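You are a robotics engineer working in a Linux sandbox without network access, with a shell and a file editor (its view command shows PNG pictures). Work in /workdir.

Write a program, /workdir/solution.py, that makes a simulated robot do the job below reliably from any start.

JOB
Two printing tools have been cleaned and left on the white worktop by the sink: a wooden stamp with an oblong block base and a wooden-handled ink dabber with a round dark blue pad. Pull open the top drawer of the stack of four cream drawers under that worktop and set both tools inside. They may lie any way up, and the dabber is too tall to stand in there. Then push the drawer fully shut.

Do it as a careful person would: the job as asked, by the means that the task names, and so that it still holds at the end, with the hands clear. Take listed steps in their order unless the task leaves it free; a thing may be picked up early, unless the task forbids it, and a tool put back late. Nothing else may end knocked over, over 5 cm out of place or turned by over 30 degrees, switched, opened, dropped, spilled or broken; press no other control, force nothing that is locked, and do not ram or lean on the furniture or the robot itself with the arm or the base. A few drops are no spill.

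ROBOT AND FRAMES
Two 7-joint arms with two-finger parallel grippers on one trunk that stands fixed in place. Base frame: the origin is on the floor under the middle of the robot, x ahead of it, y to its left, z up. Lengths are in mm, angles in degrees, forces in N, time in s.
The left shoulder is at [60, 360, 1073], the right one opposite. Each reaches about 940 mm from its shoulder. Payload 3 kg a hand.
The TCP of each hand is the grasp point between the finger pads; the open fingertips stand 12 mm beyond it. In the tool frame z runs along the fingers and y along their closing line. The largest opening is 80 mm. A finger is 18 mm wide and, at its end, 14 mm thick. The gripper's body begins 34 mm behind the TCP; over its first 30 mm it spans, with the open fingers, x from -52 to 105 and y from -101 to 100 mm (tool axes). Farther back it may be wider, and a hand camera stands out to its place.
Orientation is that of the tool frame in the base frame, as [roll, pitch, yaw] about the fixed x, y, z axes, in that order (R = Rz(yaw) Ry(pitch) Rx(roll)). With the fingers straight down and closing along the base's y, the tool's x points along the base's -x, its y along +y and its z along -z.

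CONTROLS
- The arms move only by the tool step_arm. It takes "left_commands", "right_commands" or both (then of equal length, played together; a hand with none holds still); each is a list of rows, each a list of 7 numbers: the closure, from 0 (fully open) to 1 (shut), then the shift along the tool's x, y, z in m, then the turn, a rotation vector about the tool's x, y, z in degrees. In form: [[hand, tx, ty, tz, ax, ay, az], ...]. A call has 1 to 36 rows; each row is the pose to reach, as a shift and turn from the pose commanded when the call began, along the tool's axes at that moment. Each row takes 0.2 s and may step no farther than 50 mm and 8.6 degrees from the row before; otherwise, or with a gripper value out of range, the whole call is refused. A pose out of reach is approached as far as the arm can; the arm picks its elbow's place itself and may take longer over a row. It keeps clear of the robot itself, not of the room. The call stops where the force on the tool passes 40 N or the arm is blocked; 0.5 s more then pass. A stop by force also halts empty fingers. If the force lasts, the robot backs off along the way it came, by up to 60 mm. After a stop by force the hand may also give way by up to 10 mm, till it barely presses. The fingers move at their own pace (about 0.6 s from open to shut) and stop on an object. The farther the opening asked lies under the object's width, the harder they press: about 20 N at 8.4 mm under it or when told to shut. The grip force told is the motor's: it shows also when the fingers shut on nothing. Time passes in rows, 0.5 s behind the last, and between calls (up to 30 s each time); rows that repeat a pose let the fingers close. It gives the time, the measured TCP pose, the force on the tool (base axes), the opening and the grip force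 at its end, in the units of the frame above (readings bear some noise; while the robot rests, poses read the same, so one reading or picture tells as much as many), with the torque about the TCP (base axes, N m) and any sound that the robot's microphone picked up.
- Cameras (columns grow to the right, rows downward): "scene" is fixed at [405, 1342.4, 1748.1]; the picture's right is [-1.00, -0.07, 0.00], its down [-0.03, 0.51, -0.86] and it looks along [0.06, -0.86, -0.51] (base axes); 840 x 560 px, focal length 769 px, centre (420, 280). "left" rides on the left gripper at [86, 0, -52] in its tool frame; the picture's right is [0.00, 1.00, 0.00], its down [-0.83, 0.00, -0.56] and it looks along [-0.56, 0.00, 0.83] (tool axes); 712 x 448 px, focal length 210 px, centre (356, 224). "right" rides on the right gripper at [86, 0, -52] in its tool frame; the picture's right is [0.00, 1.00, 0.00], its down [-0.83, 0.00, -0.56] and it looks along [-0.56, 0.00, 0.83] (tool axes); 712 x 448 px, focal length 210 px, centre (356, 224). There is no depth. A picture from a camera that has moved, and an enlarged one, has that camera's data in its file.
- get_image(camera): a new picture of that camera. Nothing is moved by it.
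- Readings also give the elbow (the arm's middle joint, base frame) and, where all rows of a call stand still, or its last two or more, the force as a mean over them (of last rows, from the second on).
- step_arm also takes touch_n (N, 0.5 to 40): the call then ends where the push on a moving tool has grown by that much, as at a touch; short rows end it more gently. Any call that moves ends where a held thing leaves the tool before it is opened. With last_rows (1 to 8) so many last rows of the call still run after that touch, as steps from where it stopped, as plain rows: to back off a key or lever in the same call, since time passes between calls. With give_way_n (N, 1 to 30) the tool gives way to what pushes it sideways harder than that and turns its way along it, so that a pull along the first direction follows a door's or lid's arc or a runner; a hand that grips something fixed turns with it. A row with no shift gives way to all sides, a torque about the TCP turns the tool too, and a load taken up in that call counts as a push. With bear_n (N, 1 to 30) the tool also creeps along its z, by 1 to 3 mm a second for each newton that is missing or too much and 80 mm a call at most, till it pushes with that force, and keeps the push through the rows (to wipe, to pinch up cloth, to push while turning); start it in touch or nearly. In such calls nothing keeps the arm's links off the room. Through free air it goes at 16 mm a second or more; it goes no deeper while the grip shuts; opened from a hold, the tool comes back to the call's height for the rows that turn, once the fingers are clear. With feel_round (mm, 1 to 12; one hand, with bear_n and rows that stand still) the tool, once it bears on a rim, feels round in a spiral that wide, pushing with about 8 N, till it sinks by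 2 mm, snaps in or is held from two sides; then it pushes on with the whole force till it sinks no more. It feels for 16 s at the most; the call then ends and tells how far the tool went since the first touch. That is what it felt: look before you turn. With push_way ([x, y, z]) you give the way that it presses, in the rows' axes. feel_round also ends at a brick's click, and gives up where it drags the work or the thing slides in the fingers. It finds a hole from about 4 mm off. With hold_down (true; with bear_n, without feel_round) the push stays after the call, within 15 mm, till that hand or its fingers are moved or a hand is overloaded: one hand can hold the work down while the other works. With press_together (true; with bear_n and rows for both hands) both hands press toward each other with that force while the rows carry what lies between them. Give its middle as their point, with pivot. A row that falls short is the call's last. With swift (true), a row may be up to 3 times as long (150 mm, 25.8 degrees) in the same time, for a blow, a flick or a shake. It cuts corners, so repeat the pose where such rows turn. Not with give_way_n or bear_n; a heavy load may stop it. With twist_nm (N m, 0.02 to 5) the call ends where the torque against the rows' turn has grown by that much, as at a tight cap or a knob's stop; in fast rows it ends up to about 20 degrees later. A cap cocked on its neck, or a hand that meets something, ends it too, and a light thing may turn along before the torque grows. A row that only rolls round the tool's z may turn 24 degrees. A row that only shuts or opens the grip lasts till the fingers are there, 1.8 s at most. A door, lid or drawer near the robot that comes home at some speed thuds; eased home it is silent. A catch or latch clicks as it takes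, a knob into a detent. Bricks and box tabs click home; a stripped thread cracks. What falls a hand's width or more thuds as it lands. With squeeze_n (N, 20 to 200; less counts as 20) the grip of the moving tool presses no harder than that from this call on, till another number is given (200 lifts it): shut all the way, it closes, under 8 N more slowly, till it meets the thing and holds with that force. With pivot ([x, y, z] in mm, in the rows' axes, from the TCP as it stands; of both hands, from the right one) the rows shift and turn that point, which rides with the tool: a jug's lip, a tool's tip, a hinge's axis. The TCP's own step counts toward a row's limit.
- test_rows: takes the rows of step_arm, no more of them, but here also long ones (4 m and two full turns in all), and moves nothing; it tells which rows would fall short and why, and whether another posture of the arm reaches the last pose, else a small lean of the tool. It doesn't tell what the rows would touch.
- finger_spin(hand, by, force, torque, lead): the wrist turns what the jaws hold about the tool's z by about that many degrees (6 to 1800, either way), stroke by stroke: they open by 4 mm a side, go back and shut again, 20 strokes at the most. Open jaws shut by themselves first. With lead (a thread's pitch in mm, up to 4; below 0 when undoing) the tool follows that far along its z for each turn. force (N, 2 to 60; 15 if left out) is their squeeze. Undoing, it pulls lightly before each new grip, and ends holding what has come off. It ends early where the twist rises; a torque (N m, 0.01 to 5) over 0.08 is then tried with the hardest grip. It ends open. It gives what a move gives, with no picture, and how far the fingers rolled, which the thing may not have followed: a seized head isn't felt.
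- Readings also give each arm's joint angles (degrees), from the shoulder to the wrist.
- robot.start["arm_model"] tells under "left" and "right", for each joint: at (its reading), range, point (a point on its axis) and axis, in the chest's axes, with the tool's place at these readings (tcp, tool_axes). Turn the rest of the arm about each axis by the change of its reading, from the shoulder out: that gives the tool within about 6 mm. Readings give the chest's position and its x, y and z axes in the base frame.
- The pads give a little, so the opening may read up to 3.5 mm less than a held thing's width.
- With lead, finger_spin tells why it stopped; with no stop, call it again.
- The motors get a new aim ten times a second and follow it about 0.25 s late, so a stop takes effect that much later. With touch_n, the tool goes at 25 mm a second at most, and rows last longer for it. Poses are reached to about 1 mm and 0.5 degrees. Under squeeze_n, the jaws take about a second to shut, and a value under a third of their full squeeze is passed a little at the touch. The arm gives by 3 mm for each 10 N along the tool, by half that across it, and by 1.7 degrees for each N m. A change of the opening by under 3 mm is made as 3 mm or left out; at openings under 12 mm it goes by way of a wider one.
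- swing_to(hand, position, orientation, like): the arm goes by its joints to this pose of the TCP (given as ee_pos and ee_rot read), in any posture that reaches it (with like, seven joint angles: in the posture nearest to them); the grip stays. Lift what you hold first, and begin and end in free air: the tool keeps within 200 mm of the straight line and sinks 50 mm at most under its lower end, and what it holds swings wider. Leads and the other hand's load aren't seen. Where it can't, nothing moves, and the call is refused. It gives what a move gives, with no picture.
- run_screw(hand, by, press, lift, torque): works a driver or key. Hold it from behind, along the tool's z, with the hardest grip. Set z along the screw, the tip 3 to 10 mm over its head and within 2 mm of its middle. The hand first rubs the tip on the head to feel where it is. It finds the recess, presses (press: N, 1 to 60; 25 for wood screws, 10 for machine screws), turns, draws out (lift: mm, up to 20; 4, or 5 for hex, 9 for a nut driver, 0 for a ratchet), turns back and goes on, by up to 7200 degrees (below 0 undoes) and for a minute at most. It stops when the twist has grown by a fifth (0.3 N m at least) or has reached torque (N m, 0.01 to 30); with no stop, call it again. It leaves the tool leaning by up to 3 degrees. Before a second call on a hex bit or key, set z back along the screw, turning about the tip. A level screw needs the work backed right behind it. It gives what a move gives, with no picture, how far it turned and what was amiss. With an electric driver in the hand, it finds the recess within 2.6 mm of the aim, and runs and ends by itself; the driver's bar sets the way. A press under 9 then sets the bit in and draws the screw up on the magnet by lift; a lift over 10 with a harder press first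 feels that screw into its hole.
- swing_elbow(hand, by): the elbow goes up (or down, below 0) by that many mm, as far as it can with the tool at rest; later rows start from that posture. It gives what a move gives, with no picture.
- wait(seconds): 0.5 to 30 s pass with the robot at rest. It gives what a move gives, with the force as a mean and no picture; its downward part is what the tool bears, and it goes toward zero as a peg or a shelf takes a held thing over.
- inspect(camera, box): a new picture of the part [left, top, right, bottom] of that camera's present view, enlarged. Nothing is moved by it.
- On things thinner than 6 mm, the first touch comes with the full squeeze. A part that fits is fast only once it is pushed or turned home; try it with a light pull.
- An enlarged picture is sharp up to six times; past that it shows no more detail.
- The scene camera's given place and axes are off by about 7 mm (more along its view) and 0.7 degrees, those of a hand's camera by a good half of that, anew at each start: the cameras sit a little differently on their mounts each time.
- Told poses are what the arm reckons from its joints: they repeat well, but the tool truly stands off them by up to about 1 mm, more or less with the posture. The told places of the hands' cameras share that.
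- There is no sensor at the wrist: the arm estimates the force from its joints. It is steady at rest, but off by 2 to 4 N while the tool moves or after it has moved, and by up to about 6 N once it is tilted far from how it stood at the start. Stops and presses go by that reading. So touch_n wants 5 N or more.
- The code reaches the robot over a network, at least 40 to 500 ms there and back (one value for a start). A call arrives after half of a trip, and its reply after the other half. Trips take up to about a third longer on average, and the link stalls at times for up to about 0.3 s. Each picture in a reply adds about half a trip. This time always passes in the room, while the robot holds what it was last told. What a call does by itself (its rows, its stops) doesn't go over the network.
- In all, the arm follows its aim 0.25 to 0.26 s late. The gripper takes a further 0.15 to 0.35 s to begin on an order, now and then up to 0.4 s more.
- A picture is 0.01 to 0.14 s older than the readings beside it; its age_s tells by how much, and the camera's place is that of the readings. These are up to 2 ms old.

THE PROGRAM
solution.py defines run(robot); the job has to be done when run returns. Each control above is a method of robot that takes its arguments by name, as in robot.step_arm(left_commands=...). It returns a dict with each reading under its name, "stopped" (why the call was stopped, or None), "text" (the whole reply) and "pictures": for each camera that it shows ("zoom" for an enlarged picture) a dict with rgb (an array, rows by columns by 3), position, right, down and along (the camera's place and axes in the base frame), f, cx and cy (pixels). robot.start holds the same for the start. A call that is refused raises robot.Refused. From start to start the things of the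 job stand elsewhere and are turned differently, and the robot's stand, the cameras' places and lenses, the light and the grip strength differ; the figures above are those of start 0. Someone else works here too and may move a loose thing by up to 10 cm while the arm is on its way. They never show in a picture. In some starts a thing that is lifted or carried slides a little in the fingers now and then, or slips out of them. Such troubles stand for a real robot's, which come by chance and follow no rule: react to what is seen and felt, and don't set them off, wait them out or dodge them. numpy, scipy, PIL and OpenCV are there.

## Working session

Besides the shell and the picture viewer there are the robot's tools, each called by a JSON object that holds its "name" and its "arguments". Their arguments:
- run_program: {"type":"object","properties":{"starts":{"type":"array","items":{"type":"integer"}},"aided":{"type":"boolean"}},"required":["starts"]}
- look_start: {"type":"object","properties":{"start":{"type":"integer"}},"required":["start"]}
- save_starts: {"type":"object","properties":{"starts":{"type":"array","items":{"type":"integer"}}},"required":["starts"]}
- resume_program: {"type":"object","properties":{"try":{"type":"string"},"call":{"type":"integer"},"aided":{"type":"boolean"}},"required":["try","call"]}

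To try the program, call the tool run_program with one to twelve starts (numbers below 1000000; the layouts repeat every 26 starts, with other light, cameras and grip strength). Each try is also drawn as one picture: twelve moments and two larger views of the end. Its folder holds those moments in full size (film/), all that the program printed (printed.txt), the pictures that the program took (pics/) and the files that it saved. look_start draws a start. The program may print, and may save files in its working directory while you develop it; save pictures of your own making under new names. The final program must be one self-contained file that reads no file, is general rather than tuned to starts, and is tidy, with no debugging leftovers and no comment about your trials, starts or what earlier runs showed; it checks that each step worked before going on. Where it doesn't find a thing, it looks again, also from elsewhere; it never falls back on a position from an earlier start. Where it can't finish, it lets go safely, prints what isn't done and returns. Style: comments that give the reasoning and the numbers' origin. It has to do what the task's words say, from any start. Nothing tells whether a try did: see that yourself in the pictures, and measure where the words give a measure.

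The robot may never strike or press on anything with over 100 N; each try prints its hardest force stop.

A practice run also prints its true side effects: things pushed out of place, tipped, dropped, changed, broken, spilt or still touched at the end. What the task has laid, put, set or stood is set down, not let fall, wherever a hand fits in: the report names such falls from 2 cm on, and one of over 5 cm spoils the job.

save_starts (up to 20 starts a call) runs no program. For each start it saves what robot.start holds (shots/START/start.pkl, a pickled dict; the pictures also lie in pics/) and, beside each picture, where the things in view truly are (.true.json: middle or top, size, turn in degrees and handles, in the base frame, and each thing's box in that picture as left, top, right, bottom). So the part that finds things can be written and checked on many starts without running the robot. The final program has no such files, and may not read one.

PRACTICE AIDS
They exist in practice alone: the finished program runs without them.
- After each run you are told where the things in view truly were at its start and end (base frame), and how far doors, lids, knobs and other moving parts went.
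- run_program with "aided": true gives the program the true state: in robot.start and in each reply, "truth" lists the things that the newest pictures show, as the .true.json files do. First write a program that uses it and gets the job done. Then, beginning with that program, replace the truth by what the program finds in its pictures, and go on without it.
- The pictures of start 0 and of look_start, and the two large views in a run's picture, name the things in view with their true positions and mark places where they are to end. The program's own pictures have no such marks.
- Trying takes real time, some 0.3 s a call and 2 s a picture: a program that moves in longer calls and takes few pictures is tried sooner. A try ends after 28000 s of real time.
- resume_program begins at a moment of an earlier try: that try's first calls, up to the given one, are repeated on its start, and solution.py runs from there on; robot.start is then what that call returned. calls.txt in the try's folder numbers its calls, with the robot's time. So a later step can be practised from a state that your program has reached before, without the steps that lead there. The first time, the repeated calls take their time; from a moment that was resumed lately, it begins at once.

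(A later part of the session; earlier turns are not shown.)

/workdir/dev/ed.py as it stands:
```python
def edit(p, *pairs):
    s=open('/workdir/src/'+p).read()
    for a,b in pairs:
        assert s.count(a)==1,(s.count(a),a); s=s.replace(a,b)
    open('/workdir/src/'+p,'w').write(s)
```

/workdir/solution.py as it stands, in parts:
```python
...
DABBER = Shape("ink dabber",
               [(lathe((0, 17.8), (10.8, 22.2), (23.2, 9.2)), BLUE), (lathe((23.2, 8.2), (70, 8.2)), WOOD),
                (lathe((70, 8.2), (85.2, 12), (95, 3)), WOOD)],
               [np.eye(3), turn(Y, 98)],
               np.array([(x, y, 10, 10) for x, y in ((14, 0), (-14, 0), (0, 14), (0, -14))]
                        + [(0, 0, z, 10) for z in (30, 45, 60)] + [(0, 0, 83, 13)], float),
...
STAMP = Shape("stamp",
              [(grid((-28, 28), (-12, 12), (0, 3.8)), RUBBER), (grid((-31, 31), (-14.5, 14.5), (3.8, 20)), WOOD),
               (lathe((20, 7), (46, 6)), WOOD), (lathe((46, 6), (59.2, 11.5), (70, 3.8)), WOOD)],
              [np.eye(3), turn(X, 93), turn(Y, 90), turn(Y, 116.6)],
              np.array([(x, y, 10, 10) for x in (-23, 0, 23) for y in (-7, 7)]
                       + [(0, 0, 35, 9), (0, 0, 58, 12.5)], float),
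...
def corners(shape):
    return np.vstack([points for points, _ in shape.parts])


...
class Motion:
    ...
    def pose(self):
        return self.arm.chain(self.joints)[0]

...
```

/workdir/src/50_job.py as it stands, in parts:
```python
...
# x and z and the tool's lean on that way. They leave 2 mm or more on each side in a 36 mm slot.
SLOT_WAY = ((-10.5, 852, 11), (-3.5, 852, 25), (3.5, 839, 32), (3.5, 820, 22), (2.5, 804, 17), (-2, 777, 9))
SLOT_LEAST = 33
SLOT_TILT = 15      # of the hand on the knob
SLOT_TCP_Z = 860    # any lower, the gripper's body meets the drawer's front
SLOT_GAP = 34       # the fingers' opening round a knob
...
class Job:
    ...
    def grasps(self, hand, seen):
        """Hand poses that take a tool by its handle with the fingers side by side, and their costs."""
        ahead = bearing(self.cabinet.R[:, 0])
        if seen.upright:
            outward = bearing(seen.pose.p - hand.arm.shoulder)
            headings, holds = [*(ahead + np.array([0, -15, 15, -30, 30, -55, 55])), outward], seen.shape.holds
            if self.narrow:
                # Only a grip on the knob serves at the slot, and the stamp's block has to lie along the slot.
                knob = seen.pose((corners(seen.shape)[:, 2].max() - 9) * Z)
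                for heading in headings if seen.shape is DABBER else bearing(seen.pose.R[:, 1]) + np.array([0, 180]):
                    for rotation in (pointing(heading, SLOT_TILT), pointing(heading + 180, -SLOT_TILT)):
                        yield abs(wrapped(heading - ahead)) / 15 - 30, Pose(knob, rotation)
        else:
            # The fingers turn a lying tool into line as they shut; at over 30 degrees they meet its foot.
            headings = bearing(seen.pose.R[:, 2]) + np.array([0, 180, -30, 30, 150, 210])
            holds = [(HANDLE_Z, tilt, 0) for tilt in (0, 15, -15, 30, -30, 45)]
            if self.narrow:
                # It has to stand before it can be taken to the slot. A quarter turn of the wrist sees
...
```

```bash
cd /workdir && cat src/10_base.py src/40_hand.py; cat dev/x7.py
```

```text
"""Put the stamp and the ink dabber into the top drawer by the sink, and shut it.

The hand cameras find the cabinet by the outline of its worktop and the tools by their
silhouettes. A hand pulls the drawer open by its bar; the stamp is stood in it and the dabber laid
down; a look confirms each of them; then the drawer is pushed in till its catch takes. If the
robot's own platform lets the drawer out only a little, the tools go in through the slot that is left.

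Every motion is picked from a list of candidates by trying it on a model of the arms and the room
first. One hand works at a time while the other is parked.
Lengths are in mm, angles in degrees, forces in N.
"""
import copy
import itertools
from collections import namedtuple

import cv2
import numpy as np
from scipy.ndimage import map_coordinates
from scipy.spatial.distance import cdist
from scipy.spatial.transform import Rotation

X, Y, Z = np.eye(3)
SIDES = ("left", "right")

# The furniture, measured in pictures, in the cabinet's frame: its origin is on the floor under
# the middle of the shut top drawer's bar, x runs into the cabinet, y to the left, z up.
TOP_Z, TOP_UNDER_Z = 910, 880           # the worktop's faces
TOP_FRONT, TOP_BACK, TOP_END = -3, 596, -262
BASIN_X, BASIN_Y = (129, 480), (358, 830)
BAR_Z, BAR_THICK = 805, 12              # its posts stand at y = +-80
PANEL_X, PANEL_Y, PANEL_Z = (37, 55), 240, (732, 877)       # the drawer's front
BOX_FRONT, BOX_Y, BOX_WALL = 67, 200, 12                    # the inside of the drawer's box
FLOOR_Z, RIM_Z = 768, 845


class Trouble(Exception):
    """A step did not work out; the text says which and how."""


# --------------------------------------------------------------------------------- geometry

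def unit(vector):
    return np.asarray(vector, float) / np.linalg.norm(vector)


def turn(axis, degrees):
    return Rotation.from_rotvec(np.asarray(axis, float) * degrees, degrees=True).as_matrix()


class Pose(namedtuple("Pose", "p R")):
    """A place and a rotation matrix. Poses chain with @ and map points by a call."""

    def __matmul__(self, other):
        return Pose(self(other.p), self.R @ other.R)

    def __call__(self, points):
        return np.asarray(points, float) @ self.R.T + self.p

    def inverse(self):
        return Pose(-self.R.T @ self.p, self.R.T)

    def shifted(self, by):
        return Pose(self.p + by, self.R)

    def backed(self, by):
        """The hand drawn back along its fingers."""
        return self.shifted(-by * self.R[:, 2])


def flat_pose(x, y, yaw):
    return Pose(np.array([x, y, 0.0]), turn(Z, yaw))


def bearing(vector):
    return np.degrees(np.arctan2(vector[1], vector[0]))


def wrapped(degrees):
    return (degrees + 180) % 360 - 180


def pointing(heading, tilt):
    """Fingers down, then tilted toward the heading; the hand's camera is on the near side."""
    return turn(Z, heading) @ turn(Y, 180 - tilt)


def angle(a, b):
    """The turn from one pose to another."""
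    return np.degrees(Rotation.from_matrix(a.R.T @ b.R).magnitude())


def between(start, way, step, degrees):
    """Poses along straight lines through the way, at most a step and so many degrees apart."""
    poses = []
    for end in way:
        spin = Rotation.from_matrix(start.R.T @ end.R).as_rotvec(degrees=True)
        count = max(1, int(np.ceil(max(np.linalg.norm(end.p - start.p) / step, np.linalg.norm(spin) / degrees))))
        poses += [Pose(start.p + (end.p - start.p) * k / count, start.R @ turn(spin, k / count))
                  for k in range(1, count + 1)]
        start = end
    return poses


def grid(*axes):
    return np.stack(np.meshgrid(*axes, indexing="ij"), -1).reshape(-1, len(axes)).astype(float)


def climb(score, start, steps, halvings):
    """Pattern search for the highest score. Returns the place and its score."""
    best, steps = np.array(start, float), np.array(steps, float)
    top = score(best)
    moves = [m for m in np.vstack([np.diag(steps), -np.diag(steps)]) if m.any()]
    for scale in 0.5 ** np.arange(halvings + 1):
        gained = True
        while gained:
            gained = False
            for move in moves:
                value = score(best + move * scale)
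                if value > top:
                    best, top, gained = best + move * scale, value, True
    return best, top


# ---------------------------------------------------------------------------------- the hands

OPEN = 80
CRUISE_Z = 1120     # a hand this high, camera and all, passes over the standing tools


def raised(pose, z):
    return pose.shifted(max(z - pose.p[2], 0) * Z)


class Hand:
    """One arm of the real robot. Rows count from the commanded pose, so that is kept as `aim`."""

    def __init__(self, robot, side):
        self.robot, self.side, self.arm = robot, side, Arm(robot.start, side)
        self.read(robot.start)
        self.aim, self.closure, self.mount, self.home = self.pose, 0.0, None, self.joints

    def read(self, reply):
        rotation = Rotation.from_euler("xyz", reply[f"{self.side}_ee_rot"], degrees=True).as_matrix()
        self.pose = Pose(np.array(reply[f"{self.side}_ee_pos"], float), rotation)
        self.joints, self.gap = np.array(reply[f"{self.side}_joint angles"], float), reply[f"{self.side}_finger_gap"]
        self.heard_click, self.lost_hold = "heard: click" in reply["text"], "left the tool" in reply["text"]

    def order(self, control, **arguments):
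        try:
            return getattr(self.robot, control)(**arguments)
        except self.robot.Refused as refusal:
            raise Trouble(f"{control} was refused for the {self.side} hand ({refusal})") from None

    def motion(self):
        return Motion(self.arm, self.joints)

    def rows(self, poses):
        steps = [self.aim.inverse() @ pose for pose in poses]
        rows = [np.r_[self.closure, s.p / 1000, Rotation.from_matrix(s.R).as_rotvec(degrees=True)] for s in steps]
        return {f"{self.side}_commands": np.array(rows).tolist()}

    def reaches(self, way):
        """Whether the robot itself finds the way within reach and clear of its body."""
        reply = self.order("test_rows", **self.rows(between(self.aim, way, 45, 8)[:36]))
        return "fall short: row" not in reply["text"]

    def play(self, poses, **options):
        """Run rows. True if they ended at the touch asked for; any other early end is trouble."""
        for k in range(0, len(poses), 36):
            reply = self.order("step_arm", **self.rows(poses[k:k + 36]), **options)
            self.read(reply)
            self.aim = poses[k:k + 36][-1]
            if reply["stopped"] or ("out of reach" in reply["text"] and np.linalg.norm(self.pose.p - self.aim.p) > 4):
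                self.aim = self.pose
                if "as much as was asked" in (reply["stopped"] or ""):
                    return True
                raise Trouble(f"the {self.side} hand stopped early ({reply['stopped'] or 'out of reach'})")
        return False

    def move(self, way, step=35):
        """Straight lines; a row's rest at each corner keeps the arm from cutting it."""
        poses = []
        for start, end in zip([self.aim, *way], way):
            poses += between(start, [end], step, 7) + [end]
        self.play(poses)

    def feel(self, way, force, step=4):
        """Go slowly till the push has grown by that force. True if it has."""
        return self.play(between(self.aim, way, step, 2), touch_n=force)

    def passed(self, way):
        """How many corners of a way lie behind the hand, which is somewhere on it."""
        corners = np.array([pose.p for pose in way])
        apart = np.linalg.norm(corners - self.pose.p, axis=1)
        detours = apart[:-1] + apart[1:] - np.linalg.norm(np.diff(corners, axis=0), axis=1)
        return detours.argmin() + 1

    def back_out(self, way):
        self.move(way[:self.passed(way)][::-1], step=25)

    def swing(self, joints):
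        """Go by the joints, in legs so short that swing_to has no cause to leave the way that was tried."""
        legs = int(np.abs(joints - self.joints).max() // 50) + 1
        for stop in np.linspace(self.joints, joints, legs + 1)[1:]:
            pose = self.arm.chain(stop)[0]
            orientation = Rotation.from_matrix(pose.R).as_euler("xyz", degrees=True)
            reply = self.order("swing_to", hand=self.side, position=pose.p.tolist(), orientation=orientation.tolist(),
                               like=stop.tolist())
            self.read(reply)
            self.aim = self.pose
            if reply["stopped"] or np.linalg.norm(self.pose.p - pose.p) > 20:
                raise Trouble(f"the {self.side} arm did not finish its swing ({reply['stopped']})")

    def set_gap(self, gap):
        """Open the fingers that far; at 0 they hold with 40 N, which wood and steel bear well.

        They shut softly first: the finger that meets a fixed bar before the other shoves the arm."""
        if self.closure != 1 - gap / OPEN:
            self.closure = 1 - gap / OPEN
            for squeeze in (40,) if gap else (20, 40):
                self.play([self.aim] * 3, squeeze_n=squeeze)

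    @property
    def holds(self):
        """Bar and handles are 12 to 27 mm thick, and the pads give by up to 3.5 mm."""
        return self.closure == 1 and 7 < self.gap < 35 and not self.lost_hold

    def look(self, picture=None):
        if picture is None:
            picture = self.order("get_image", camera=self.side)["pictures"][self.side]
        if self.mount is None and self.gap > OPEN - 2:
            self.mount = find_mount(picture, self.pose)
        view = View(picture, self.pose(CAMERA_MOUNT if self.mount is None else self.mount))
        view.hide_hand(self.pose, self.gap)
        return view


import sys; sys.argv=['x',sys.argv[1]]
exec(open('dev/slot2d.py').read().split("if __name__")[0])
if O<90:
    # the tool alone in the window
    for n in ('dab','sta'):
        def c(v):
            T=rot(TOOL[n],v[2])+v[:2]; return min(min(sd(T,b) for b in B),T[:,1].min()-845)
        r=differential_evolution(lambda v:-c(v),[(-30,20),(845,875),(0,60)],seed=0,tol=1e-4); print(n,r.x.round(1),round(-r.fun,1))
else:
  WAY=((-10.5,852,11),(-3.5,852,25),(3.5,839,32),(3.5,820,22),(2.5,812,19),(2.5,804,17),(0,790,13),(-2,777,9))
  for n,hs in (('dab',(86,76,72)),('sta',(61,52,49))):
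    for h in hs:
      for dl in (15,):
        print(n,h,dl,[(z,round(clear(n,h,dl,x,z,a)[0],1),round(clear(n,h,dl,x,z,a)[1][1])) for x,z,a in WAY])
```

```bash
cd /workdir && sed -n 138,185p src/20_vision.py; cat dev/slot2d.py; export OMP_NUM_THREADS=1 OPENBLAS_NUM_THREADS=1; python dev/x7.py 95.5
```

```text
    # A clear edge scores nearly 1 for each 20 mm, so this asks for some 30 cm of each kind.
    return flat_pose(*best) if min(front, rest) > 15 else None


def lathe(*profile):
    """Points round a turned part, from its (height, radius) pairs."""
    angles = np.radians(np.arange(0, 360, 22.5))
    return np.array([(r * np.cos(a), r * np.sin(a), z) for z, r in profile for a in angles])


RUBBER, WOOD, BLUE = range(3)

# The tools, measured in close-ups, standing on z = 0. parts: convex pieces with their colours.
# rests: the turns from upright in which one can lie still. balls: (x, y, z, radius) that fill it.
# holds: height on the handle, tilt of the hand and mm short of the handle's middle, for taking it
# as it stands, the best first. More tilt reaches farther but brings the camera down to the
# surface, so it needs a higher hold; the last is by the fingertips, at the arm's full stretch.
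# The dabber is taken at a slant so that a turn of the wrist lays it down.
Shape = namedtuple("Shape", "name parts rests balls holds")
DABBER = Shape("ink dabber",
               [(lathe((0, 17.8), (10.8, 22.2), (23.2, 9.2)), BLUE), (lathe((23.2, 8.2), (70, 8.2)), WOOD),
                (lathe((70, 8.2), (85.2, 12), (95, 3)), WOOD)],
               [np.eye(3), turn(Y, 98)],
               np.array([(x, y, 10, 10) for x, y in ((14, 0), (-14, 0), (0, 14), (0, -14))]
                        + [(0, 0, z, 10) for z in (30, 45, 60)] + [(0, 0, 83, 13)], float),
               [(60, 45, 0), (80, 48, 0), (80, 60, 0), (80, 30, 0), (87, 62, 8)])
STAMP = Shape("stamp",
              [(grid((-28, 28), (-12, 12), (0, 3.8)), RUBBER), (grid((-31, 31), (-14.5, 14.5), (3.8, 20)), WOOD),
               (lathe((20, 7), (46, 6)), WOOD), (lathe((46, 6), (59.2, 11.5), (70, 3.8)), WOOD)],
              [np.eye(3), turn(X, 93), turn(Y, 90), turn(Y, 116.6)],
              np.array([(x, y, 10, 10) for x in (-23, 0, 23) for y in (-7, 7)]
                       + [(0, 0, 35, 9), (0, 0, 58, 12.5)], float),
              [(49, 15, 0), (49, 30, 0), (49, 0, 0), (57, 45, 0), (61, 53, 0), (64, 56, 8)])
TOOLS = (STAMP, DABBER)


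def corners(shape):
    return np.vstack([points for points, _ in shape.parts])


def resting(shape, rotation, x, y, level):
    """The pose of a tool so turned, on a level, with the middle of its axis over (x, y)."""
    points = corners(shape)
    middle = rotation[:, 2] * points[:, 2].max() / 2
    return Pose(np.array([x - middle[0], y - middle[1], level - (points @ rotation[2]).min()]), rotation)


def colour_maps(view, white_points):
import numpy as np, sys
from scipy.optimize import differential_evolution
def dens(P):
    P=np.array(P,float); return np.vstack([np.linspace(a,b,max(2,int(np.linalg.norm(b-a)/1.5))) for a,b in zip(P,np.roll(P,-1,0))])
def sym(pr): return dens([(r,z) for z,r in pr]+[(-r,z) for z,r in pr[::-1]])
TOOL={'dab':sym([(0,18.5),(5,22.5),(11,23.5),(17,19),(23,10),(25,9),(70,9),(78,12),(84,13),(90,11),(95,4)]),
      'sta':sym([(0,16),(21,16),(21,8),(46,7),(53,11),(59,12.5),(65,10.5),(70,4)])}
# hand: (ahead, back)
HAND=dens([(9,-12),(9,8),(10,34),(21,34),(52,50),(56,90),(-31,90),(-31,64),(-21,34),(-10,34),(-9,8),(-9,-12)])
def sd(P,b):
    d=np.maximum(np.array([b[0],b[2]])-P,P-np.array([b[1],b[3]]))
    return (np.linalg.norm(np.maximum(d,0),axis=1)+np.minimum(d.max(1),0)).min()
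def rot(P,a):
    a=np.radians(a); return np.c_[P[:,0]*np.cos(a)-P[:,1]*np.sin(a),P[:,0]*np.sin(a)+P[:,1]*np.cos(a)]
O=float(sys.argv[1])
B=[(37.5-O,55.5-O,700,877),(40-O,67.5-O,700,845),(-3.5,200,880,910),(55,200,855,880)]
def clear(n,h,dl,x,z,a,window=False):
    T=rot(TOOL[n],a)+(x,z); tcp=rot(np.array([[0,h]]),a)[0]+(x,z); H=rot(HAND,a+dl)+tcp
    P=np.vstack([T,H]); c=min(sd(P,b) for b in B)
    if window: c=min(c,P[:,1].min()-845)
    return c,tcp,T[:,1].min()
if __name__=='__main__' and len(sys.argv)>2:
  for n,h in (('dab',86),('sta',61)):
    for dl in (5,10,15,20):
        r=differential_evolution(lambda v:-clear(n,h,dl,*v,True)[0],[(-30,10),(845,870),(0,40)],seed=0,tol=1e-3,maxiter=40)
        print(n,dl,'window',r.x.round(1),round(-r.fun,1),end=' | ')
        for z in (845,835,820,810,800,785,775):
            r=differential_evolution(lambda v:-clear(n,h,dl,v[0],z,v[1])[0],[(-30,60),(0,50)],seed=0,tol=1e-3,maxiter=25)
            print(z,r.x.round(0),round(-r.fun,1),end=' ')
        print(flush=True)
dab 86 15 [(852, np.float64(3.2), 936), (852, np.float64(2.8), 930), (839, np.float64(5.7), 912), (820, np.float64(5.6), 900), (812, np.float64(4.7), 893), (804, np.float64(4.8), 886), (790, np.float64(2.6), 874), (777, np.float64(0.2), 862)]
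dab 76 15 [(852, np.float64(3.2), 927), (852, np.float64(2.8), 921), (839, np.float64(5.7), 903), (820, np.float64(5.6), 890), (812, np.float64(4.7), 884), (804, np.float64(4.8), 877), (790, np.float64(2.6), 864), (777, np.float64(-4.9), 852)]
dab 72 15 [(852, np.float64(3.2), 923), (852, np.float64(2.8), 917), (839, np.float64(5.7), 900), (820, np.float64(5.6), 887), (812, np.float64(4.7), 880), (804, np.float64(4.8), 873), (790, np.float64(2.6), 860), (777, np.float64(-7.4), 848)]
sta 61 15 [(852, np.float64(4.3), 912), (852, np.float64(2.2), 907), (839, np.float64(5.1), 891), (820, np.float64(3.6), 877), (812, np.float64(5.3), 870), (804, np.float64(3.0), 862), (790, np.float64(-7.4), 849), (777, np.float64(-13.2), 837)]
sta 52 15 [(852, np.float64(3.6), 903), (852, np.float64(2.2), 899), (839, np.float64(5.1), 883), (820, np.float64(3.6), 868), (812, np.float64(0.6), 861), (804, np.float64(-5.6), 854), (790, np.float64(-8.6), 841), (777, np.float64(-14.8), 828)]
sta 49 15 [(852, np.float64(3.0), 900), (852, np.float64(2.2), 896), (839, np.float64(4.2), 881), (820, np.float64(2.9), 865), (812, np.float64(-2.2), 858), (804, np.float64(-7.7), 851), (790, np.float64(-10.2), 838), (777, np.float64(-14.7), 825)]
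```

```bash
cd /workdir && ls runs | tail -20; cat dev/tail.py; cat dev/lg.sh
```

```text
044_start172
044_start173
044_start174
044_start175
044_start176
045_start172
045_start174
046_start172
047_start172
048_start172
049_start172
050_start172
051_start172
052_start174
053_start174
054_start174
055_start1084
055_start1110
055_start1136
055_start1162


# ---- development instrumentation
import time as _time, pickle as _pickle, traceback as _tb
np.set_printoptions(precision=1, suppress=True, linewidth=200)
import builtins as _bi
_LOG = open('log.txt', 'w')
def _log(*a): _bi.print(*a, file=_LOG, flush=True)
def print(*a): _bi.print(*a); _log('!!', *a)
class _Spy:
    def __init__(s, r): s.r = r; s.start = r.start; s.Refused = r.Refused; s.n = 0; s.truth = {}; s.note(r.start)
    def note(s, rep):
        for t in rep.get('truth', []) or []: s.truth[t['name']] = t
    def __getattr__(s, name):
        f = getattr(s.r, name)
        def g(**kw):
            s.n += 1
            try: rep = f(**kw)
            except s.Refused as e: _log(f'  #{s.n} {name} REFUSED {e}'); raise
            s.note(rep)
            h = kw.get('hand') or kw.get('camera') or ('left' if 'left_commands' in kw else 'right')
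            notes = [l for l in rep['text'].split('\n') if l.strip() and not l.startswith(('left_', 'right_', 'time_s', 'chest', 'stops so far')) and 'joints allow' not in l]
            if f'{h}_ee_pos' in rep and name != 'get_image':
                p = np.array(rep[f'{h}_ee_pos']); c = _JOB.cabinet.inverse()(p) if _JOB and _JOB.cabinet else p
                try: hd = [x for x in _JOB.hands if x.side == h][0]; cl = round(_JOB.room(hd).clearance(hd.arm.balls(np.array(rep[h+"_joint angles"]), None)))
                except Exception: cl = None
                for t in rep.get('truth', []) or []:
                    if t['name'] in ('ink dabber', 'thank you stamp') and rep[h + '_finger_gap'] < 60 and np.linalg.norm(p - t['centre']) < 90:
                        notes.insert(0, f"INHAND {Rotation.from_euler('xyz', rep[h + '_ee_rot'], degrees=True).inv().apply(np.array(t['centre']) - p)} tilt {t['tilt']}")
                for t in rep.get('truth', []) or []:
                    if t['name'] == 'top sink unit drawer' and c[2] < 830: notes.insert(0, f"DRAWER {t['now']}")
                if cl is not None and cl < 15: notes.append(f'ARMCLEAR {cl}')
                _log(f'  #{s.n} {rep["time_s"]} {name} {h[0]} c{c} F{rep[h+"_force"]} gap {rep[h+"_finger_gap"]} q{[int(x) for x in rep[h+"_joint angles"]]}', {k: v for k, v in kw.items() if k == "touch_n"} or '', *notes)
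            else: _log(f'  #{s.n} {name} {h}', *(notes if name != 'get_image' else []))
            return rep
        return g
_JOB = None; _SPY = None
_init = Job.__init__
def _ji(s, robot):
    global _JOB
    _init(s, robot); _JOB = s
Job.__init__ = _ji
def _wrap(cls, name, show=None):
    f = getattr(cls, name)
    def g(s, *a, **k):
        t = _time.time(); r = f(s, *a, **k)
        _log(f'> {name} {_time.time()-t:.1f}s', show(s, r) if show else ''); return r
    setattr(cls, name, g)
def _hp(s, P): 
    c = s.cabinet.inverse() @ P
    return f'{c.p} head {bearing(np.cross(c.R[:,1],Z)):.0f} tilt {np.degrees(np.arctan2(-c.R[2,0],-c.R[2,2])):.0f}'
_wrap(Job, 'plan_slides', lambda s, r: r and (len(r), int(r[0].merit), r[0].grip.hand.side, r[0].grip[1:], r[0].gate, r[0].opening))
_wrap(Job, 'plan_pick', lambda s, r: r and (int(r.merit), r.hand.side, r.seen.shape.name, _hp(s, r.grasp)))
_wrap(Job, 'plan_setting', lambda s, r: r and (int(r.merit), _hp(s, r.way[0]), _hp(s, r.way[-1]), _hp(s, r.ending[-1])))
_ft = find_tool; _k = [0]
def find_tool(shape, view, cabinet, surface, *a):
    views = [view]; r = _ft(shape, view, cabinet, surface, *a); _k[0] += 1
    _pickle.dump(dict(shape=shape.name, views=[dict(rgb=v.rgb.astype(np.uint8), seen=v.seen.astype(np.uint8), p=v.camera.p, R=v.camera.R, f=v.f, centre=v.centre) for v in views], cab=tuple(cabinet), surface=tuple(surface), before=[(tuple(b.pose), b.upright, b.level) for b in a if b], truth=_SPY.truth), open(f'ft{_k[0]:02d}.pkl', 'wb'))
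    t = _SPY.truth.get('ink dabber' if shape is DABBER else 'thank you stamp')
    mid = r and r.pose(corners(shape)[:, 2].max() / 2 * Z)
    _log(f'> find{_k[0]} {shape.name} z{surface.z}:', r and f'c{cabinet.inverse()(mid)} up {r.upright} m {r.match:.2f}', r and t and f'err {mid - t["centre"]} tilt {t["tilt"]}' or '')
    return r
_fc = find_cabinet
def find_cabinet(views):
    r = _fc(views); t = _SPY.truth.get('top sink unit drawer')
    _log('> cabinet', r and (r.p, round(bearing(r.R[:, 0]), 2)), r and t and f'true bar at {r.inverse()(t["handles"][0])}'); return r
_run = run
def run(robot):
    global _SPY
    _SPY = _Spy(robot)
    try: _run(_SPY)
    except Exception: print(_tb.format_exc())
#!/bin/sh
# usage: lg.sh run from to [width]
awk -v a=$2 -v b=$3 '/^  #/{n=substr($1,2)+0} n>=a && n<=b' runs/$1/log.txt | grep -v get_image | sed 's/step_arm //; s/  */ /g; s/, /,/g; s/np.float64//g' | cut -c1-${4:-330}
```

```bash
cd /workdir && ls runs | wc -l; for r in $(ls runs); do [ -f runs/$r/log.txt ] && awk -v r=$r '/^> plan_pick/{p=$0} /step_arm/ && p!="" { if (match($0,/gap [0-9.]+/)) { g=substr($0,RSTART+4,RLENGTH-4)+0; if (g<30 && g>5) {n++; if(n==2){print r, substr(p,index(p,"(")), "gap", g; p=""; n=0}} } }' runs/$r/log.txt; done | sed 's/np.float64//g' | awk '{print}' | tail -60 | cut -c1-150
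```

```text
203
027_start1066 (20, 'left', 'stamp', '[193.3 -14.3 959. ] head 0 tilt 15') gap 18.8
027_start1066 (16, 'right', 'ink dabber', '[ 322.7 -163.8  970. ] head 0 tilt 45') gap 17.2
027_start1067 (18, 'right', 'ink dabber', '[  78.8 -161.2  970. ] head -0 tilt 45') gap 17.3
027_start1067 (17, 'left', 'stamp', '[245.1   8.3 959. ] head -0 tilt 30') gap 19.1
027_start1067 (16, 'left', 'stamp', '[246.6 -15.7 959. ] head -15 tilt 30') gap 16.2
027_start1067 (7, 'right', 'ink dabber', '[ 136.7 -176.4  928. ] head -17 tilt 0') gap 16.6
027_start1068 (21, 'right', 'stamp', '[133.1  -6.5 959. ] head 0 tilt 15') gap 21.4
027_start1068 (17, 'right', 'ink dabber', '[ 221.5 -220.6  970. ] head 0 tilt 45') gap 17.2
027_start1068 (6, 'right', 'ink dabber', '[ 258. -220.  928.] head 1 tilt 0') gap 16.8
027_start1069 (20, 'right', 'stamp', '[153.9  61.2 959. ] head 0 tilt 15') gap 20.1
027_start1069 (18, 'right', 'ink dabber', '[ 45.3 -85.7 970. ] head -15 tilt 45') gap 17.1
027_start1069 (8, 'right', 'ink dabber', '[110.4 -77.8 928. ] head -17 tilt 0') gap 16.7
027_start1070 (22, 'left', 'stamp', '[ 29.   55.5 959. ] head 0 tilt 15') gap 20.5
027_start1070 (21, 'left', 'stamp', '[ 10.2  34.9 959. ] head -15 tilt 15') gap 19.5
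027_start1070 (17, 'right', 'ink dabber', '[  25.8 -211.6  970. ] head -30 tilt 45') gap 17.3
027_start1071 (22, 'left', 'stamp', '[ 26.4 193.9 959. ] head -0 tilt 15') gap 19.3
027_start1071 (21, 'left', 'stamp', '[  8.  211.4 959. ] head -15 tilt 15') gap 19.2
027_start1071 (17, 'right', 'ink dabber', '[241.5 -16.9 970. ] head -0 tilt 45') gap 17.2
027_start1071 (17, 'right', 'ink dabber', '[274.8 -57.1 970. ] head -0 tilt 45') gap 17.2
027_start1072 (20, 'right', 'stamp', '[233.6 -99.7 959. ] head -0 tilt 15') gap 20.3
027_start1072 (19, 'right', 'stamp', '[ 225.3 -122.3  959. ] head -15 tilt 15') gap 17.3
027_start1072 (18, 'right', 'ink dabber', '[ 193.4 -190.6  970. ] head -0 tilt 45') gap 16.7
027_start1073 (19, 'right', 'stamp', '[257.2 -26.9 959. ] head -0 tilt 15') gap 20.5
027_start1073 (16, 'right', 'ink dabber', '[ 314.7 -214.4  970. ] head -0 tilt 45') gap 17.4
027_start1073 (9, 'right', 'ink dabber', '[-123.3   84.1  848. ] head 55 tilt 30') gap 24.7
027_start1074 (22, 'left', 'stamp', '[ 70.5 161.7 959. ] head -0 tilt 15') gap 20.4
027_start1074 (21, 'left', 'stamp', '[ 74.8 181.1 959. ] head -15 tilt 15') gap 20.3
027_start1074 (18, 'left', 'ink dabber', '[141.1  -4.9 970. ] head -0 tilt 45') gap 17.2
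027_start1074 (3, 'left', 'ink dabber', '[-122.   -85.9  848. ] head -53 tilt 30') gap 25.2
027_start1076 (21, 'right', 'stamp', '[ 26.3 -80.5 959. ] head -15 tilt 15') gap 19.2
027_start1076 (22, 'left', 'stamp', '[  8.3 -60.7 959. ] head 0 tilt 15') gap 19.4
027_start1076 (18, 'right', 'ink dabber', '[  48.5 -166.   970. ] head 0 tilt 45') gap 17.6
045_start172 (17, 'right', 'ink dabber', '[241.8 -20.7 970. ] head 0 tilt 45') gap 17.4
045_start172 (17, 'left', 'stamp', '[263.4  85.7 959. ] head 0 tilt 30') gap 19.8
045_start174 (50, 'right', 'ink dabber', '[ 241.2 -134.9  996. ] head 180 tilt -15') gap 24.6
045_start174 (46, 'right', 'stamp', '[192.3 126.  971. ] head 88 tilt -15') gap 23
055_start1084 (50, 'right', 'ink dabber', '[ 245.3 -139.1  996. ] head 180 tilt -15') gap 24.6
055_start1084 (-22, 'right', 'ink dabber', '[ 290.2 -148.9  928. ] head 142 tilt 30') gap 24.6
055_start1084 (43, 'right', 'ink dabber', '[  95.8 -135.4  996. ] head 180 tilt -15') gap 25
055_start1084 (46, 'right', 'stamp', '[198.6 127.5 971. ] head 86 tilt -15') gap 23
055_start1084 (52, 'right', 'stamp', '[170.6 122.2 971. ] head 177 tilt -15') gap 23.4
055_start1110 (50, 'right', 'ink dabber', '[ 243.7 -140.2  996. ] head 180 tilt -15') gap 25
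055_start1110 (-5, 'right', 'ink dabber', '[ 264.7 -138.4  928. ] head 57 tilt -45') gap 17.4
055_start1110 (-7, 'right', 'ink dabber', '[ 258.2 -134.6  928. ] head 81 tilt -45') gap 19.9
055_start1110 (42, 'right', 'ink dabber', '[  94.5 -146.   996. ] head 150 tilt -15') gap 24.8
055_start1110 (45, 'right', 'stamp', '[200.9 123.9 971. ] head 83 tilt -15') gap 22.7
055_start1110 (5, 'right', 'stamp', '[192.5  99.8 928. ] head -94 tilt -45') gap 22.9
055_start1110 (51, 'right', 'stamp', '[103.5  50.8 971. ] head 149 tilt -15') gap 22.7
055_start1136 (50, 'right', 'ink dabber', '[ 243.6 -137.1  996. ] head 180 tilt -15') gap 25.3
055_start1136 (5, 'right', 'ink dabber', '[ 284.8 -133.7  928. ] head 67 tilt -45') gap 17.5
055_start1136 (6, 'right', 'ink dabber', '[ 171.3 -105.3  928. ] head 69 tilt -45') gap 17.7
055_start1136 (43, 'right', 'ink dabber', '[  99.5 -150.1  996. ] head 165 tilt -15') gap 25.3
055_start1136 (46, 'right', 'stamp', '[195.8 127.6 971. ] head 84 tilt -15') gap 22.6
055_start1136 (5, 'right', 'stamp', '[207.4 154.2 928. ] head 91 tilt -45') gap 23.2
055_start1136 (47, 'right', 'stamp', '[ 99.4 153.5 971. ] head 92 tilt -15') gap 22.6
055_start1162 (50, 'right', 'ink dabber', '[ 245.  -138.6  996. ] head 180 tilt -15') gap 24.6
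055_start1162 (-16, 'right', 'ink dabber', '[ 222.3 -147.   928. ] head 150 tilt -45') gap 17.3
055_start1162 (42, 'right', 'ink dabber', '[  72.1 -108.7  996. ] head 150 tilt -15') gap 25
055_start1162 (46, 'right', 'stamp', '[198.7 127.6 971. ] head 84 tilt -15') gap 23
055_start1162 (46, 'right', 'stamp', '[142.2 140.4 971. ] head 82 tilt -15') gap 23
```

```bash
cd /workdir && cp -r src dev/src_v24 && cat dev/ed.py && python - <<'E'
import sys; sys.path.insert(0,'dev')
from ed import edit
edit('50_job.py',
("""SLOT_WAY = ((-10.5, 852, 11), (-3.5, 852, 25), (3.5, 839, 32), (3.5, 820, 22), (2.5, 804, 17), (-2, 777, 9))
SLOT_LEAST = 33
SLOT_TILT = 15      # of the hand on the knob
""","""SLOT_WAY = ((-10.5, 852, 11), (-3.5, 852, 25), (3.5, 839, 32), (3.5, 820, 22), (2.5, 804, 17), (0, 790, 13))
SLOT_LEAST = 33
SLOT_TILT = 15      # of the hand to the tool
# The highest hold on each tool that still has the pads under its knob, where it can't slide out.
SLOT_HOLD = {DABBER.name: 75, STAMP.name: 50}
"""),
("""                # Only a grip on the knob serves at the slot, and the stamp's block has to lie along the slot.
                knob = seen.pose((corners(seen.shape)[:, 2].max() - 9) * Z)
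""","""                # Only a high grip serves at the slot, and the stamp's block has to lie along the slot.
                knob = seen.pose(SLOT_HOLD[seen.shape.name] * Z)
"""))
E
./build.sh && grep -n "SLOT_HOLD" solution.py
```

```text
def edit(p, *pairs):
    s=open('/workdir/src/'+p).read()
    for a,b in pairs:
        assert s.count(a)==1,(s.count(a),a); s=s.replace(a,b)
    open('/workdir/src/'+p,'w').write(s)
726:SLOT_HOLD = {DABBER.name: 75, STAMP.name: 50}
1108:                knob = seen.pose(SLOT_HOLD[seen.shape.name] * Z)
```

{"name": "run_program", "arguments": {"starts": [174,1084,1136,1110], "aided": true}}

```text
start 174: the program ran to its end; ended at 243 s after 89 calls; force stops 0; side effects: none; picture: runs/056_start174/film.png
truly, at the start (base frame, mm): top sink unit drawer middle [538.0, -506.0, 788.0], slid to 0.0 (shut 0.0, open 455.0); thank you stamp middle [599.0, -391.0, 945.0], turned -55.0 degrees; ink dabber middle [445.0, -610.0, 957.0], turned -104.0 degrees
truly, at the end (base frame, mm): top sink unit drawer middle [538.0, -506.0, 788.0], slid to 0.0 (shut 0.0, open 455.0); thank you stamp middle [581.0, -320.0, 783.0], turned 44.0 degrees; ink dabber middle [585.0, -371.0, 786.0], turned -136.0 degrees
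truly, parts that move: top sink unit drawer slides from 0 (shut) to 455 (open) mm: 0 at the start, 0 to 95.8 on the way, 0 at the end; second sink unit drawer slides from 0 (shut) to 455 (open) mm: 0 at the start, 0 to 0 on the way, 0 at the end; third sink unit drawer slides from 0 (shut) to 455 (open) mm: 0 at the start, 0 to 0 on the way, 0 at the end
Done: both tools are in the drawer and it is shut.

start 1084: the program ran to its end; ended at 262 s after 89 calls; force stops 0; side effects: none; picture: runs/056_start1084/film.png
truly, at the start (base frame, mm): top sink unit drawer middle [538.0, -506.0, 788.0], slid to 0.0 (shut 0.0, open 455.0); thank you stamp middle [599.0, -391.0, 945.0], turned -55.0 degrees; ink dabber middle [445.0, -610.0, 957.0], turned -104.0 degrees
truly, at the end (base frame, mm): top sink unit drawer middle [538.0, -506.0, 788.0], slid to 0.1 (shut 0.0, open 455.0); thank you stamp middle [583.0, -332.0, 783.0], turned 46.0 degrees; ink dabber middle [474.0, -374.0, 786.0], turned -27.0 degrees
truly, parts that move: top sink unit drawer slides from 0 (shut) to 455 (open) mm: 0 at the start, 0 to 95.8 on the way, 0.1 at the end; second sink unit drawer slides from 0 (shut) to 455 (open) mm: 0 at the start, 0 to 0 on the way, 0 at the end; third sink unit drawer slides from 0 (shut) to 455 (open) mm: 0 at the start, 0 to 0 on the way, 0 at the end
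Done: both tools are in the drawer and it is shut.

start 1136: the program ran to its end; ended at 242 s after 89 calls; force stops 0; side effects: none; picture: runs/056_start1136/film.png
truly, at the start (base frame, mm): top sink unit drawer middle [538.0, -506.0, 788.0], slid to 0.0 (shut 0.0, open 455.0); thank you stamp middle [599.0, -391.0, 945.0], turned -55.0 degrees; ink dabber middle [445.0, -610.0, 957.0], turned -104.0 degrees
truly, at the end (base frame, mm): top sink unit drawer middle [538.0, -506.0, 788.0], slid to 0.0 (shut 0.0, open 455.0); thank you stamp middle [574.0, -319.0, 783.0], turned 37.0 degrees; ink dabber middle [572.0, -384.0, 786.0], turned -163.0 degrees
truly, parts that move: top sink unit drawer slides from 0 (shut) to 455 (open) mm: 0 at the start, 0 to 95.6 on the way, 0 at the end; second sink unit drawer slides from 0 (shut) to 455 (open) mm: 0 at the start, 0 to 0 on the way, 0 at the end; third sink unit drawer slides from 0 (shut) to 455 (open) mm: 0 at the start, 0 to 0 on the way, 0 at the end
Done: both tools are in the drawer and it is shut.

start 1110: the program ran to its end; ended at 259 s after 89 calls; force stops 0; side effects: none; picture: runs/056_start1110/film.png
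truly, at the start (base frame, mm): top sink unit drawer middle [538.0, -506.0, 788.0], slid to 0.0 (shut 0.0, open 455.0); thank you stamp middle [599.0, -391.0, 945.0], turned -55.0 degrees; ink dabber middle [445.0, -610.0, 957.0], turned -104.0 degrees; washing-up liquid middle [615.0, -799.0, 1022.0], turned -135.0 degrees; plastic cup middle [793.0, -565.0, 952.0], turned 45.0 degrees
truly, at the end (base frame, mm): top sink unit drawer middle [538.0, -506.0, 788.0], slid to 0.1 (shut 0.0, open 455.0); thank you stamp middle [574.0, -319.0, 783.0], turned 43.0 degrees
truly, parts that move: top sink unit drawer slides from 0 (shut) to 455 (open) mm: 0 at the start, 0 to 95.7 on the way, 0.1 at the end; second sink unit drawer slides from 0 (shut) to 455 (open) mm: 0 at the start, 0 to 0 on the way, 0 at the end; third sink unit drawer slides from 0 (shut) to 455 (open) mm: 0 at the start, 0 to 0 on the way, 0 at the end
Done: both tools are in the drawer and it is shut.
```

```bash
cd /workdir && for r in 056_start174 056_start1084; do echo == $r; sh dev/lg.sh $r 38 75 210 | sed 's/ q\[[^]]*\]//' ; done
```

```text
== 056_start174
 #38 106.0 r c[ 246.9 -134. 1023. ] F[0.0,-0.5,-0.9] gap 24.3 INHAND [-9.5 -0.7 27.5] tilt 0
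 #39 114.0 r c[-41.3 290. 926.9] F[-0.7,-2.1,-0.8] gap 24.0 INHAND [-8.9 -0.9 26.7] tilt 11
 #40 115.0 r c[-24.5 290.2 927.3] F[-1.4,-0.2,-0.7] gap 24.0 INHAND [-8.9 -0.9 27.2] tilt 11
 #41 122.9 r c[-24.4 148.4 927.5] F[-0.8,-0.7,0.2] gap 24.0 {'touch_n': 15} INHAND [-8.5 -0.5 26.4] tilt 11
 #42 130.1 r c[-16.6 125.2 865.1] F[-0.7,-1.5,-2.0] gap 23.7 {'touch_n': 15} INHAND [-9.1 -1.1 27. ] tilt 13
 #43 131.7 r c[-16.4 125. 864.9] F[-0.8,-1.4,-1.4] gap 33.9 
 #44 137.9 r c[-23.5 125.4 887.4] F[-0.1,-1.0,-1.2] gap 33.9 
 #45 139.6 r c[-23.4 125.3 887.4] F[0.0,-1.0,-1.2] gap 69.8 
 #46 141.8 r c[ -7.7 125. 861.6] F[-1.0,-1.5,-0.1] gap 69.8 {'touch_n': 8}
 #47 145.4 r c[ -7.9 125. 861.7] F[-1.0,-1.6,-0.1] gap 0.0 
 #48 146.6 r c[ -7.9 125. 861.7] F[-1.0,-1.5,-0.1] gap 0.0 
 #49 148.5 r c[ -7.9 125. 861.7] F[-1.0,-1.6,-0.1] gap 33.9 
 #50 150.3 r c[-33.4 124.9 904.9] F[1.6,-0.8,0.2] gap 33.9 
 #51 test_rows right every row is in reach
 #52 153.5 r c[ -34.2 125.2 1120.4] F[0.2,-2.5,0.0] gap 33.9 
 #53 155.5 r c[ -34.2 125.3 1120.4] F[0.3,-2.4,0.0] gap 80.0 
 #54 157.2 swing_to r c[ 34.7 15.2 1202.3] F[0.3,-0.1,-0.3] gap 80.0 
 #55 158.9 swing_to r c[ 14.3 -66.7 1280.5] F[0.4,-1.3,-0.8] gap 80.0 
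> plan_setting 0.0s None
> plan_setting 0.0s (15,'[192.1 126.4 995.3] head 88 tilt -15','[-20. 290. 901.1] head -180 tilt -26','[-15.2 156. 866.4] head -180 tilt -37')
> plan_pick 2.4s (46,'right','stamp','[192.7 126.7 960. ] head 88 tilt -15')
 #56 164.5 r c[ 192.5 152.6 1055.3] F[-0.6,-2.3,-1.5] gap 80.0 
> find6 stamp z910: c[199.2 127.8 945. ] up True m 0.88 err [-1.5 -2.9 0. ] tilt 0
 #58 167.4 r c[198. 127.8 958.8] F[-2.0,0.3,-1.1] gap 80.0 
> find7 stamp z910: c[197.6 130. 945. ] up True m 0.81 err [-1.1 -0.2 0. ] tilt 0
 #60 168.8 r c[197.3 129.8 958.7] F[-2.2,0.2,-1.8] gap 80.0 
 #61 172.4 r c[197.4 129.7 958.7] F[-2.3,0.0,-1.5] gap 20.5 INHAND [-4.9 -0.6 12.9] tilt 0
 #62 173.7 r c[197.4 129.7 958.6] F[-2.3,0.0,-1.6] gap 20.2 INHAND [-4.9 -0.6 12.8] tilt 0
> plan_setting 0.0s (14,'[197.5 130. 994.1] head 80 tilt -15','[-19.2 290. 899.8] head -180 tilt -26','[-14.2 156. 865.3] head -180 tilt -37')
 #63 175.1 r c[196.7 129.5 992.8] F[-0.4,-0.7,-2.1] gap 20.2 INHAND [-4.4 -0.7 13.1] tilt 0
 #64 180.9 r c[-20.2 289.5 899.1] F[-1.4,-0.9,-1.1] gap 19.2 INHAND [-4.2 -0.1 11.4] tilt 11
 #65 188.8 r c[-21. 155.3 899.1] F[0.9,0.4,0.1] gap 18.6 {'touch_n': 15} INHAND [-4.3 -0.7 11.5] tilt 15
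 #66 192.6 r c[-15.3 155. 864.7] F[0.5,-2.2,-2.4] gap 18.6 {'touch_n': 15} INHAND [-4.4 -1. 11.4] tilt 22
 #67 194.2 r c[-15.5 155.1 864.8] F[0.4,-2.1,-1.8] gap 33.6 
 #68 196.2 r c[-45. 155.3 905.1] F[0.1,-0.3,-1.6] gap 33.6 
 #69 test_rows right every row is in reach
 #70 199.4 r c[ -44.4 156.1 1120.3] F[-1.4,-0.2,-1.1] gap 33.6 
 #71 201.4 r c[ -44.3 156. 1120.1] F[-1.4,-0.3,-1.0] gap 79.7 
 #72 203.2 swing_to r c[ 33.3 37.3 1203.6] F[-0.2,0.0,-0.1] gap 79.7 
 #73 204.8 swing_to r c[ 14.5 -66.8 1280.9] F[-1.0,-1.5,0.7] gap 79.7 
> plan_slides 0.9s (6,16,'left',(0,0,44),array([ 47.8,-1.3,14. ,128.5,-81.2,12.9,1.5]),0)
 #74 207.8 l c[-468.4 411.9 1280.5] F[-2.4,-1.3,1.1] gap 34.2 
 #75 209.6 swing_to l c[-219.1 375. 1256.8] F[-3.9,-0.2,-0.1] gap 34.2 
== 056_start1084
 #38 114.2 r c[ 242.8 -141.7 1020.2] F[-1.3,0.9,-0.8] gap 23.2 INHAND [-7.6 -0.9 26.1] tilt 1
 #39 122.2 r c[-41.4 289.3 924.2] F[-0.5,1.3,-1.6] gap 23.0 INHAND [-7.6 -0.1 26.5] tilt 11
 #40 123.4 r c[-23.1 288.6 924.4] F[0.1,0.0,-0.8] gap 23.0 INHAND [-7.3 -0.8 25.8] tilt 11
 #41 131.5 r c[-23.4 147.5 924.8] F[0.0,2.2,-0.4] gap 23.0 {'touch_n': 15} INHAND [-7.7 -0.5 26.1] tilt 11
 #42 139.0 r c[-15.6 124.1 862.5] F[-0.9,1.9,-0.9] gap 22.7 {'touch_n': 15} INHAND [-7.5 -0.4 26.1] tilt 13
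 #43 140.6 r c[-15.7 124.1 862.5] F[-0.8,1.9,-0.4] gap 33.8 INHAND [-10.5 -1.1 48.3] tilt 0
 #44 146.8 r c[-23.3 124.4 885.8] F[-0.5,-0.1,-0.8] gap 33.8 
 #45 148.6 r c[-23.1 124.2 885.8] F[-0.5,0.0,-0.9] gap 69.8 
 #46 151.0 r c[ -8.3 124.2 860.3] F[0.6,0.5,-1.8] gap 69.8 {'touch_n': 8}
 #47 154.8 r c[ -8.3 124.2 860.4] F[0.6,0.4,-1.9] gap 0.0 
 #48 156.3 r c[ -8.3 124.2 860.4] F[0.7,0.5,-1.8] gap 0.0 
 #49 158.1 r c[ -8.3 124.2 860.4] F[0.6,0.3,-1.9] gap 33.9 
 #50 160.1 r c[-33.3 123.9 903.3] F[-1.7,1.2,-0.2] gap 33.9 
 #51 test_rows right every row is in reach
 #52 163.7 r c[ -33.7 124.8 1119.2] F[-1.2,0.8,-0.9] gap 33.9 
 #53 166.1 r c[ -33.5 124.8 1119.1] F[-1.3,0.8,-1.0] gap 80.0 
 #54 168.1 swing_to r c[ 33.6 12.8 1200.7] F[-0.1,0.9,-1.0] gap 80.0 
 #55 170.0 swing_to r c[ 12.6 -70.4 1280.1] F[0.5,1.9,-0.7] gap 80.0 
> plan_setting 0.0s None
> plan_setting 0.0s (15,'[198.3 126.8 995.3] head 85 tilt -15','[-20. 290. 901.1] head -180 tilt -26','[-15.2 156. 866.4] head -180 tilt -37')
> plan_pick 2.6s (46,'right','stamp','[198.9 127.1 960. ] head 85 tilt -15')
 #56 176.0 r c[ 201.3 153.2 1056. ] F[0.2,0.3,-0.4] gap 80.0 
> find6 stamp z910: c[197.6 125.8 945. ] up True m 0.87 err [ 0.2 -0.2 0. ] tilt 0
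 #58 179.3 r c[198.2 126.5 959.4] F[0.4,0.3,1.0] gap 80.0 
> find7 stamp z910: c[197.6 125.8 945. ] up True m 0.91 err [ 0.2 -0.2 0. ] tilt 0
 #60 181.3 r c[198. 126.5 959.5] F[0.2,0.6,0.7] gap 80.0 
 #61 185.2 r c[198. 126.5 959.4] F[0.1,0.6,0.7] gap 20.8 INHAND [-3. 0.6 14.1] tilt 0
 #62 186.6 r c[198. 126.5 959.4] F[0.2,0.6,0.7] gap 20.5 INHAND [-3. 0.6 14.1] tilt 0
> plan_setting 0.0s (15,'[198.6 126.9 994.8] head 80 tilt -15','[-20.6 290. 900.4] head -180 tilt -26','[-15.6 156. 865.5] head -180 tilt -37')
 #63 188.2 r c[198.9 127.4 995.1] F[-0.2,0.7,-1.5] gap 20.5 INHAND [-2.7 0.7 13.9] tilt 0
 #64 194.5 r c[-20.4 290. 899.4] F[-0.8,0.6,-1.1] gap 20.3 INHAND [-2.7 0.7 13.6] tilt 11
 #65 202.5 r c[-21.2 156.6 899.2] F[-0.1,0.9,-1.0] gap 20.2 {'touch_n': 15} INHAND [-3.3 0.2 13.3] tilt 14
 #66 206.7 r c[-15.5 156. 864.9] F[-0.8,0.8,-0.1] gap 19.0 {'touch_n': 15} INHAND [-3.1 0.3 11.3] tilt 22
 #67 208.5 r c[-15.5 156.2 865.1] F[-0.8,0.7,0.4] gap 34.1 
 #68 210.6 r c[-45.5 156. 905.1] F[-0.1,0.5,-1.3] gap 34.1 
 #69 test_rows right every row is in reach
 #70 214.2 r c[ -45.6 156. 1119.3] F[-1.1,1.0,-0.4] gap 34.1 
 #71 216.2 r c[ -45.6 156. 1119.2] F[-1.1,1.0,-0.4] gap 79.7 
 #72 218.1 swing_to r c[ 31.5 37. 1203.4] F[-0.5,-0.2,-1.8] gap 79.7 
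 #73 220.1 swing_to r c[ 12.8 -69.9 1280. ] F[-0.7,0.1,-0.4] gap 79.7 
> plan_slides 1.0s (6,17,'left',(-40,0,44),array([ 48.4,1.1,18.5,125.5,-79.1,17.8,2.3]),0)
 #74 223.0 l c[-466. 413.9 1280.5] F[2.9,-0.2,0.7] gap 34.4 
 #75 225.1 swing_to l c[-213.7 354.1 1256.9] F[1.9,1.3,0.7] gap 34.4 
```

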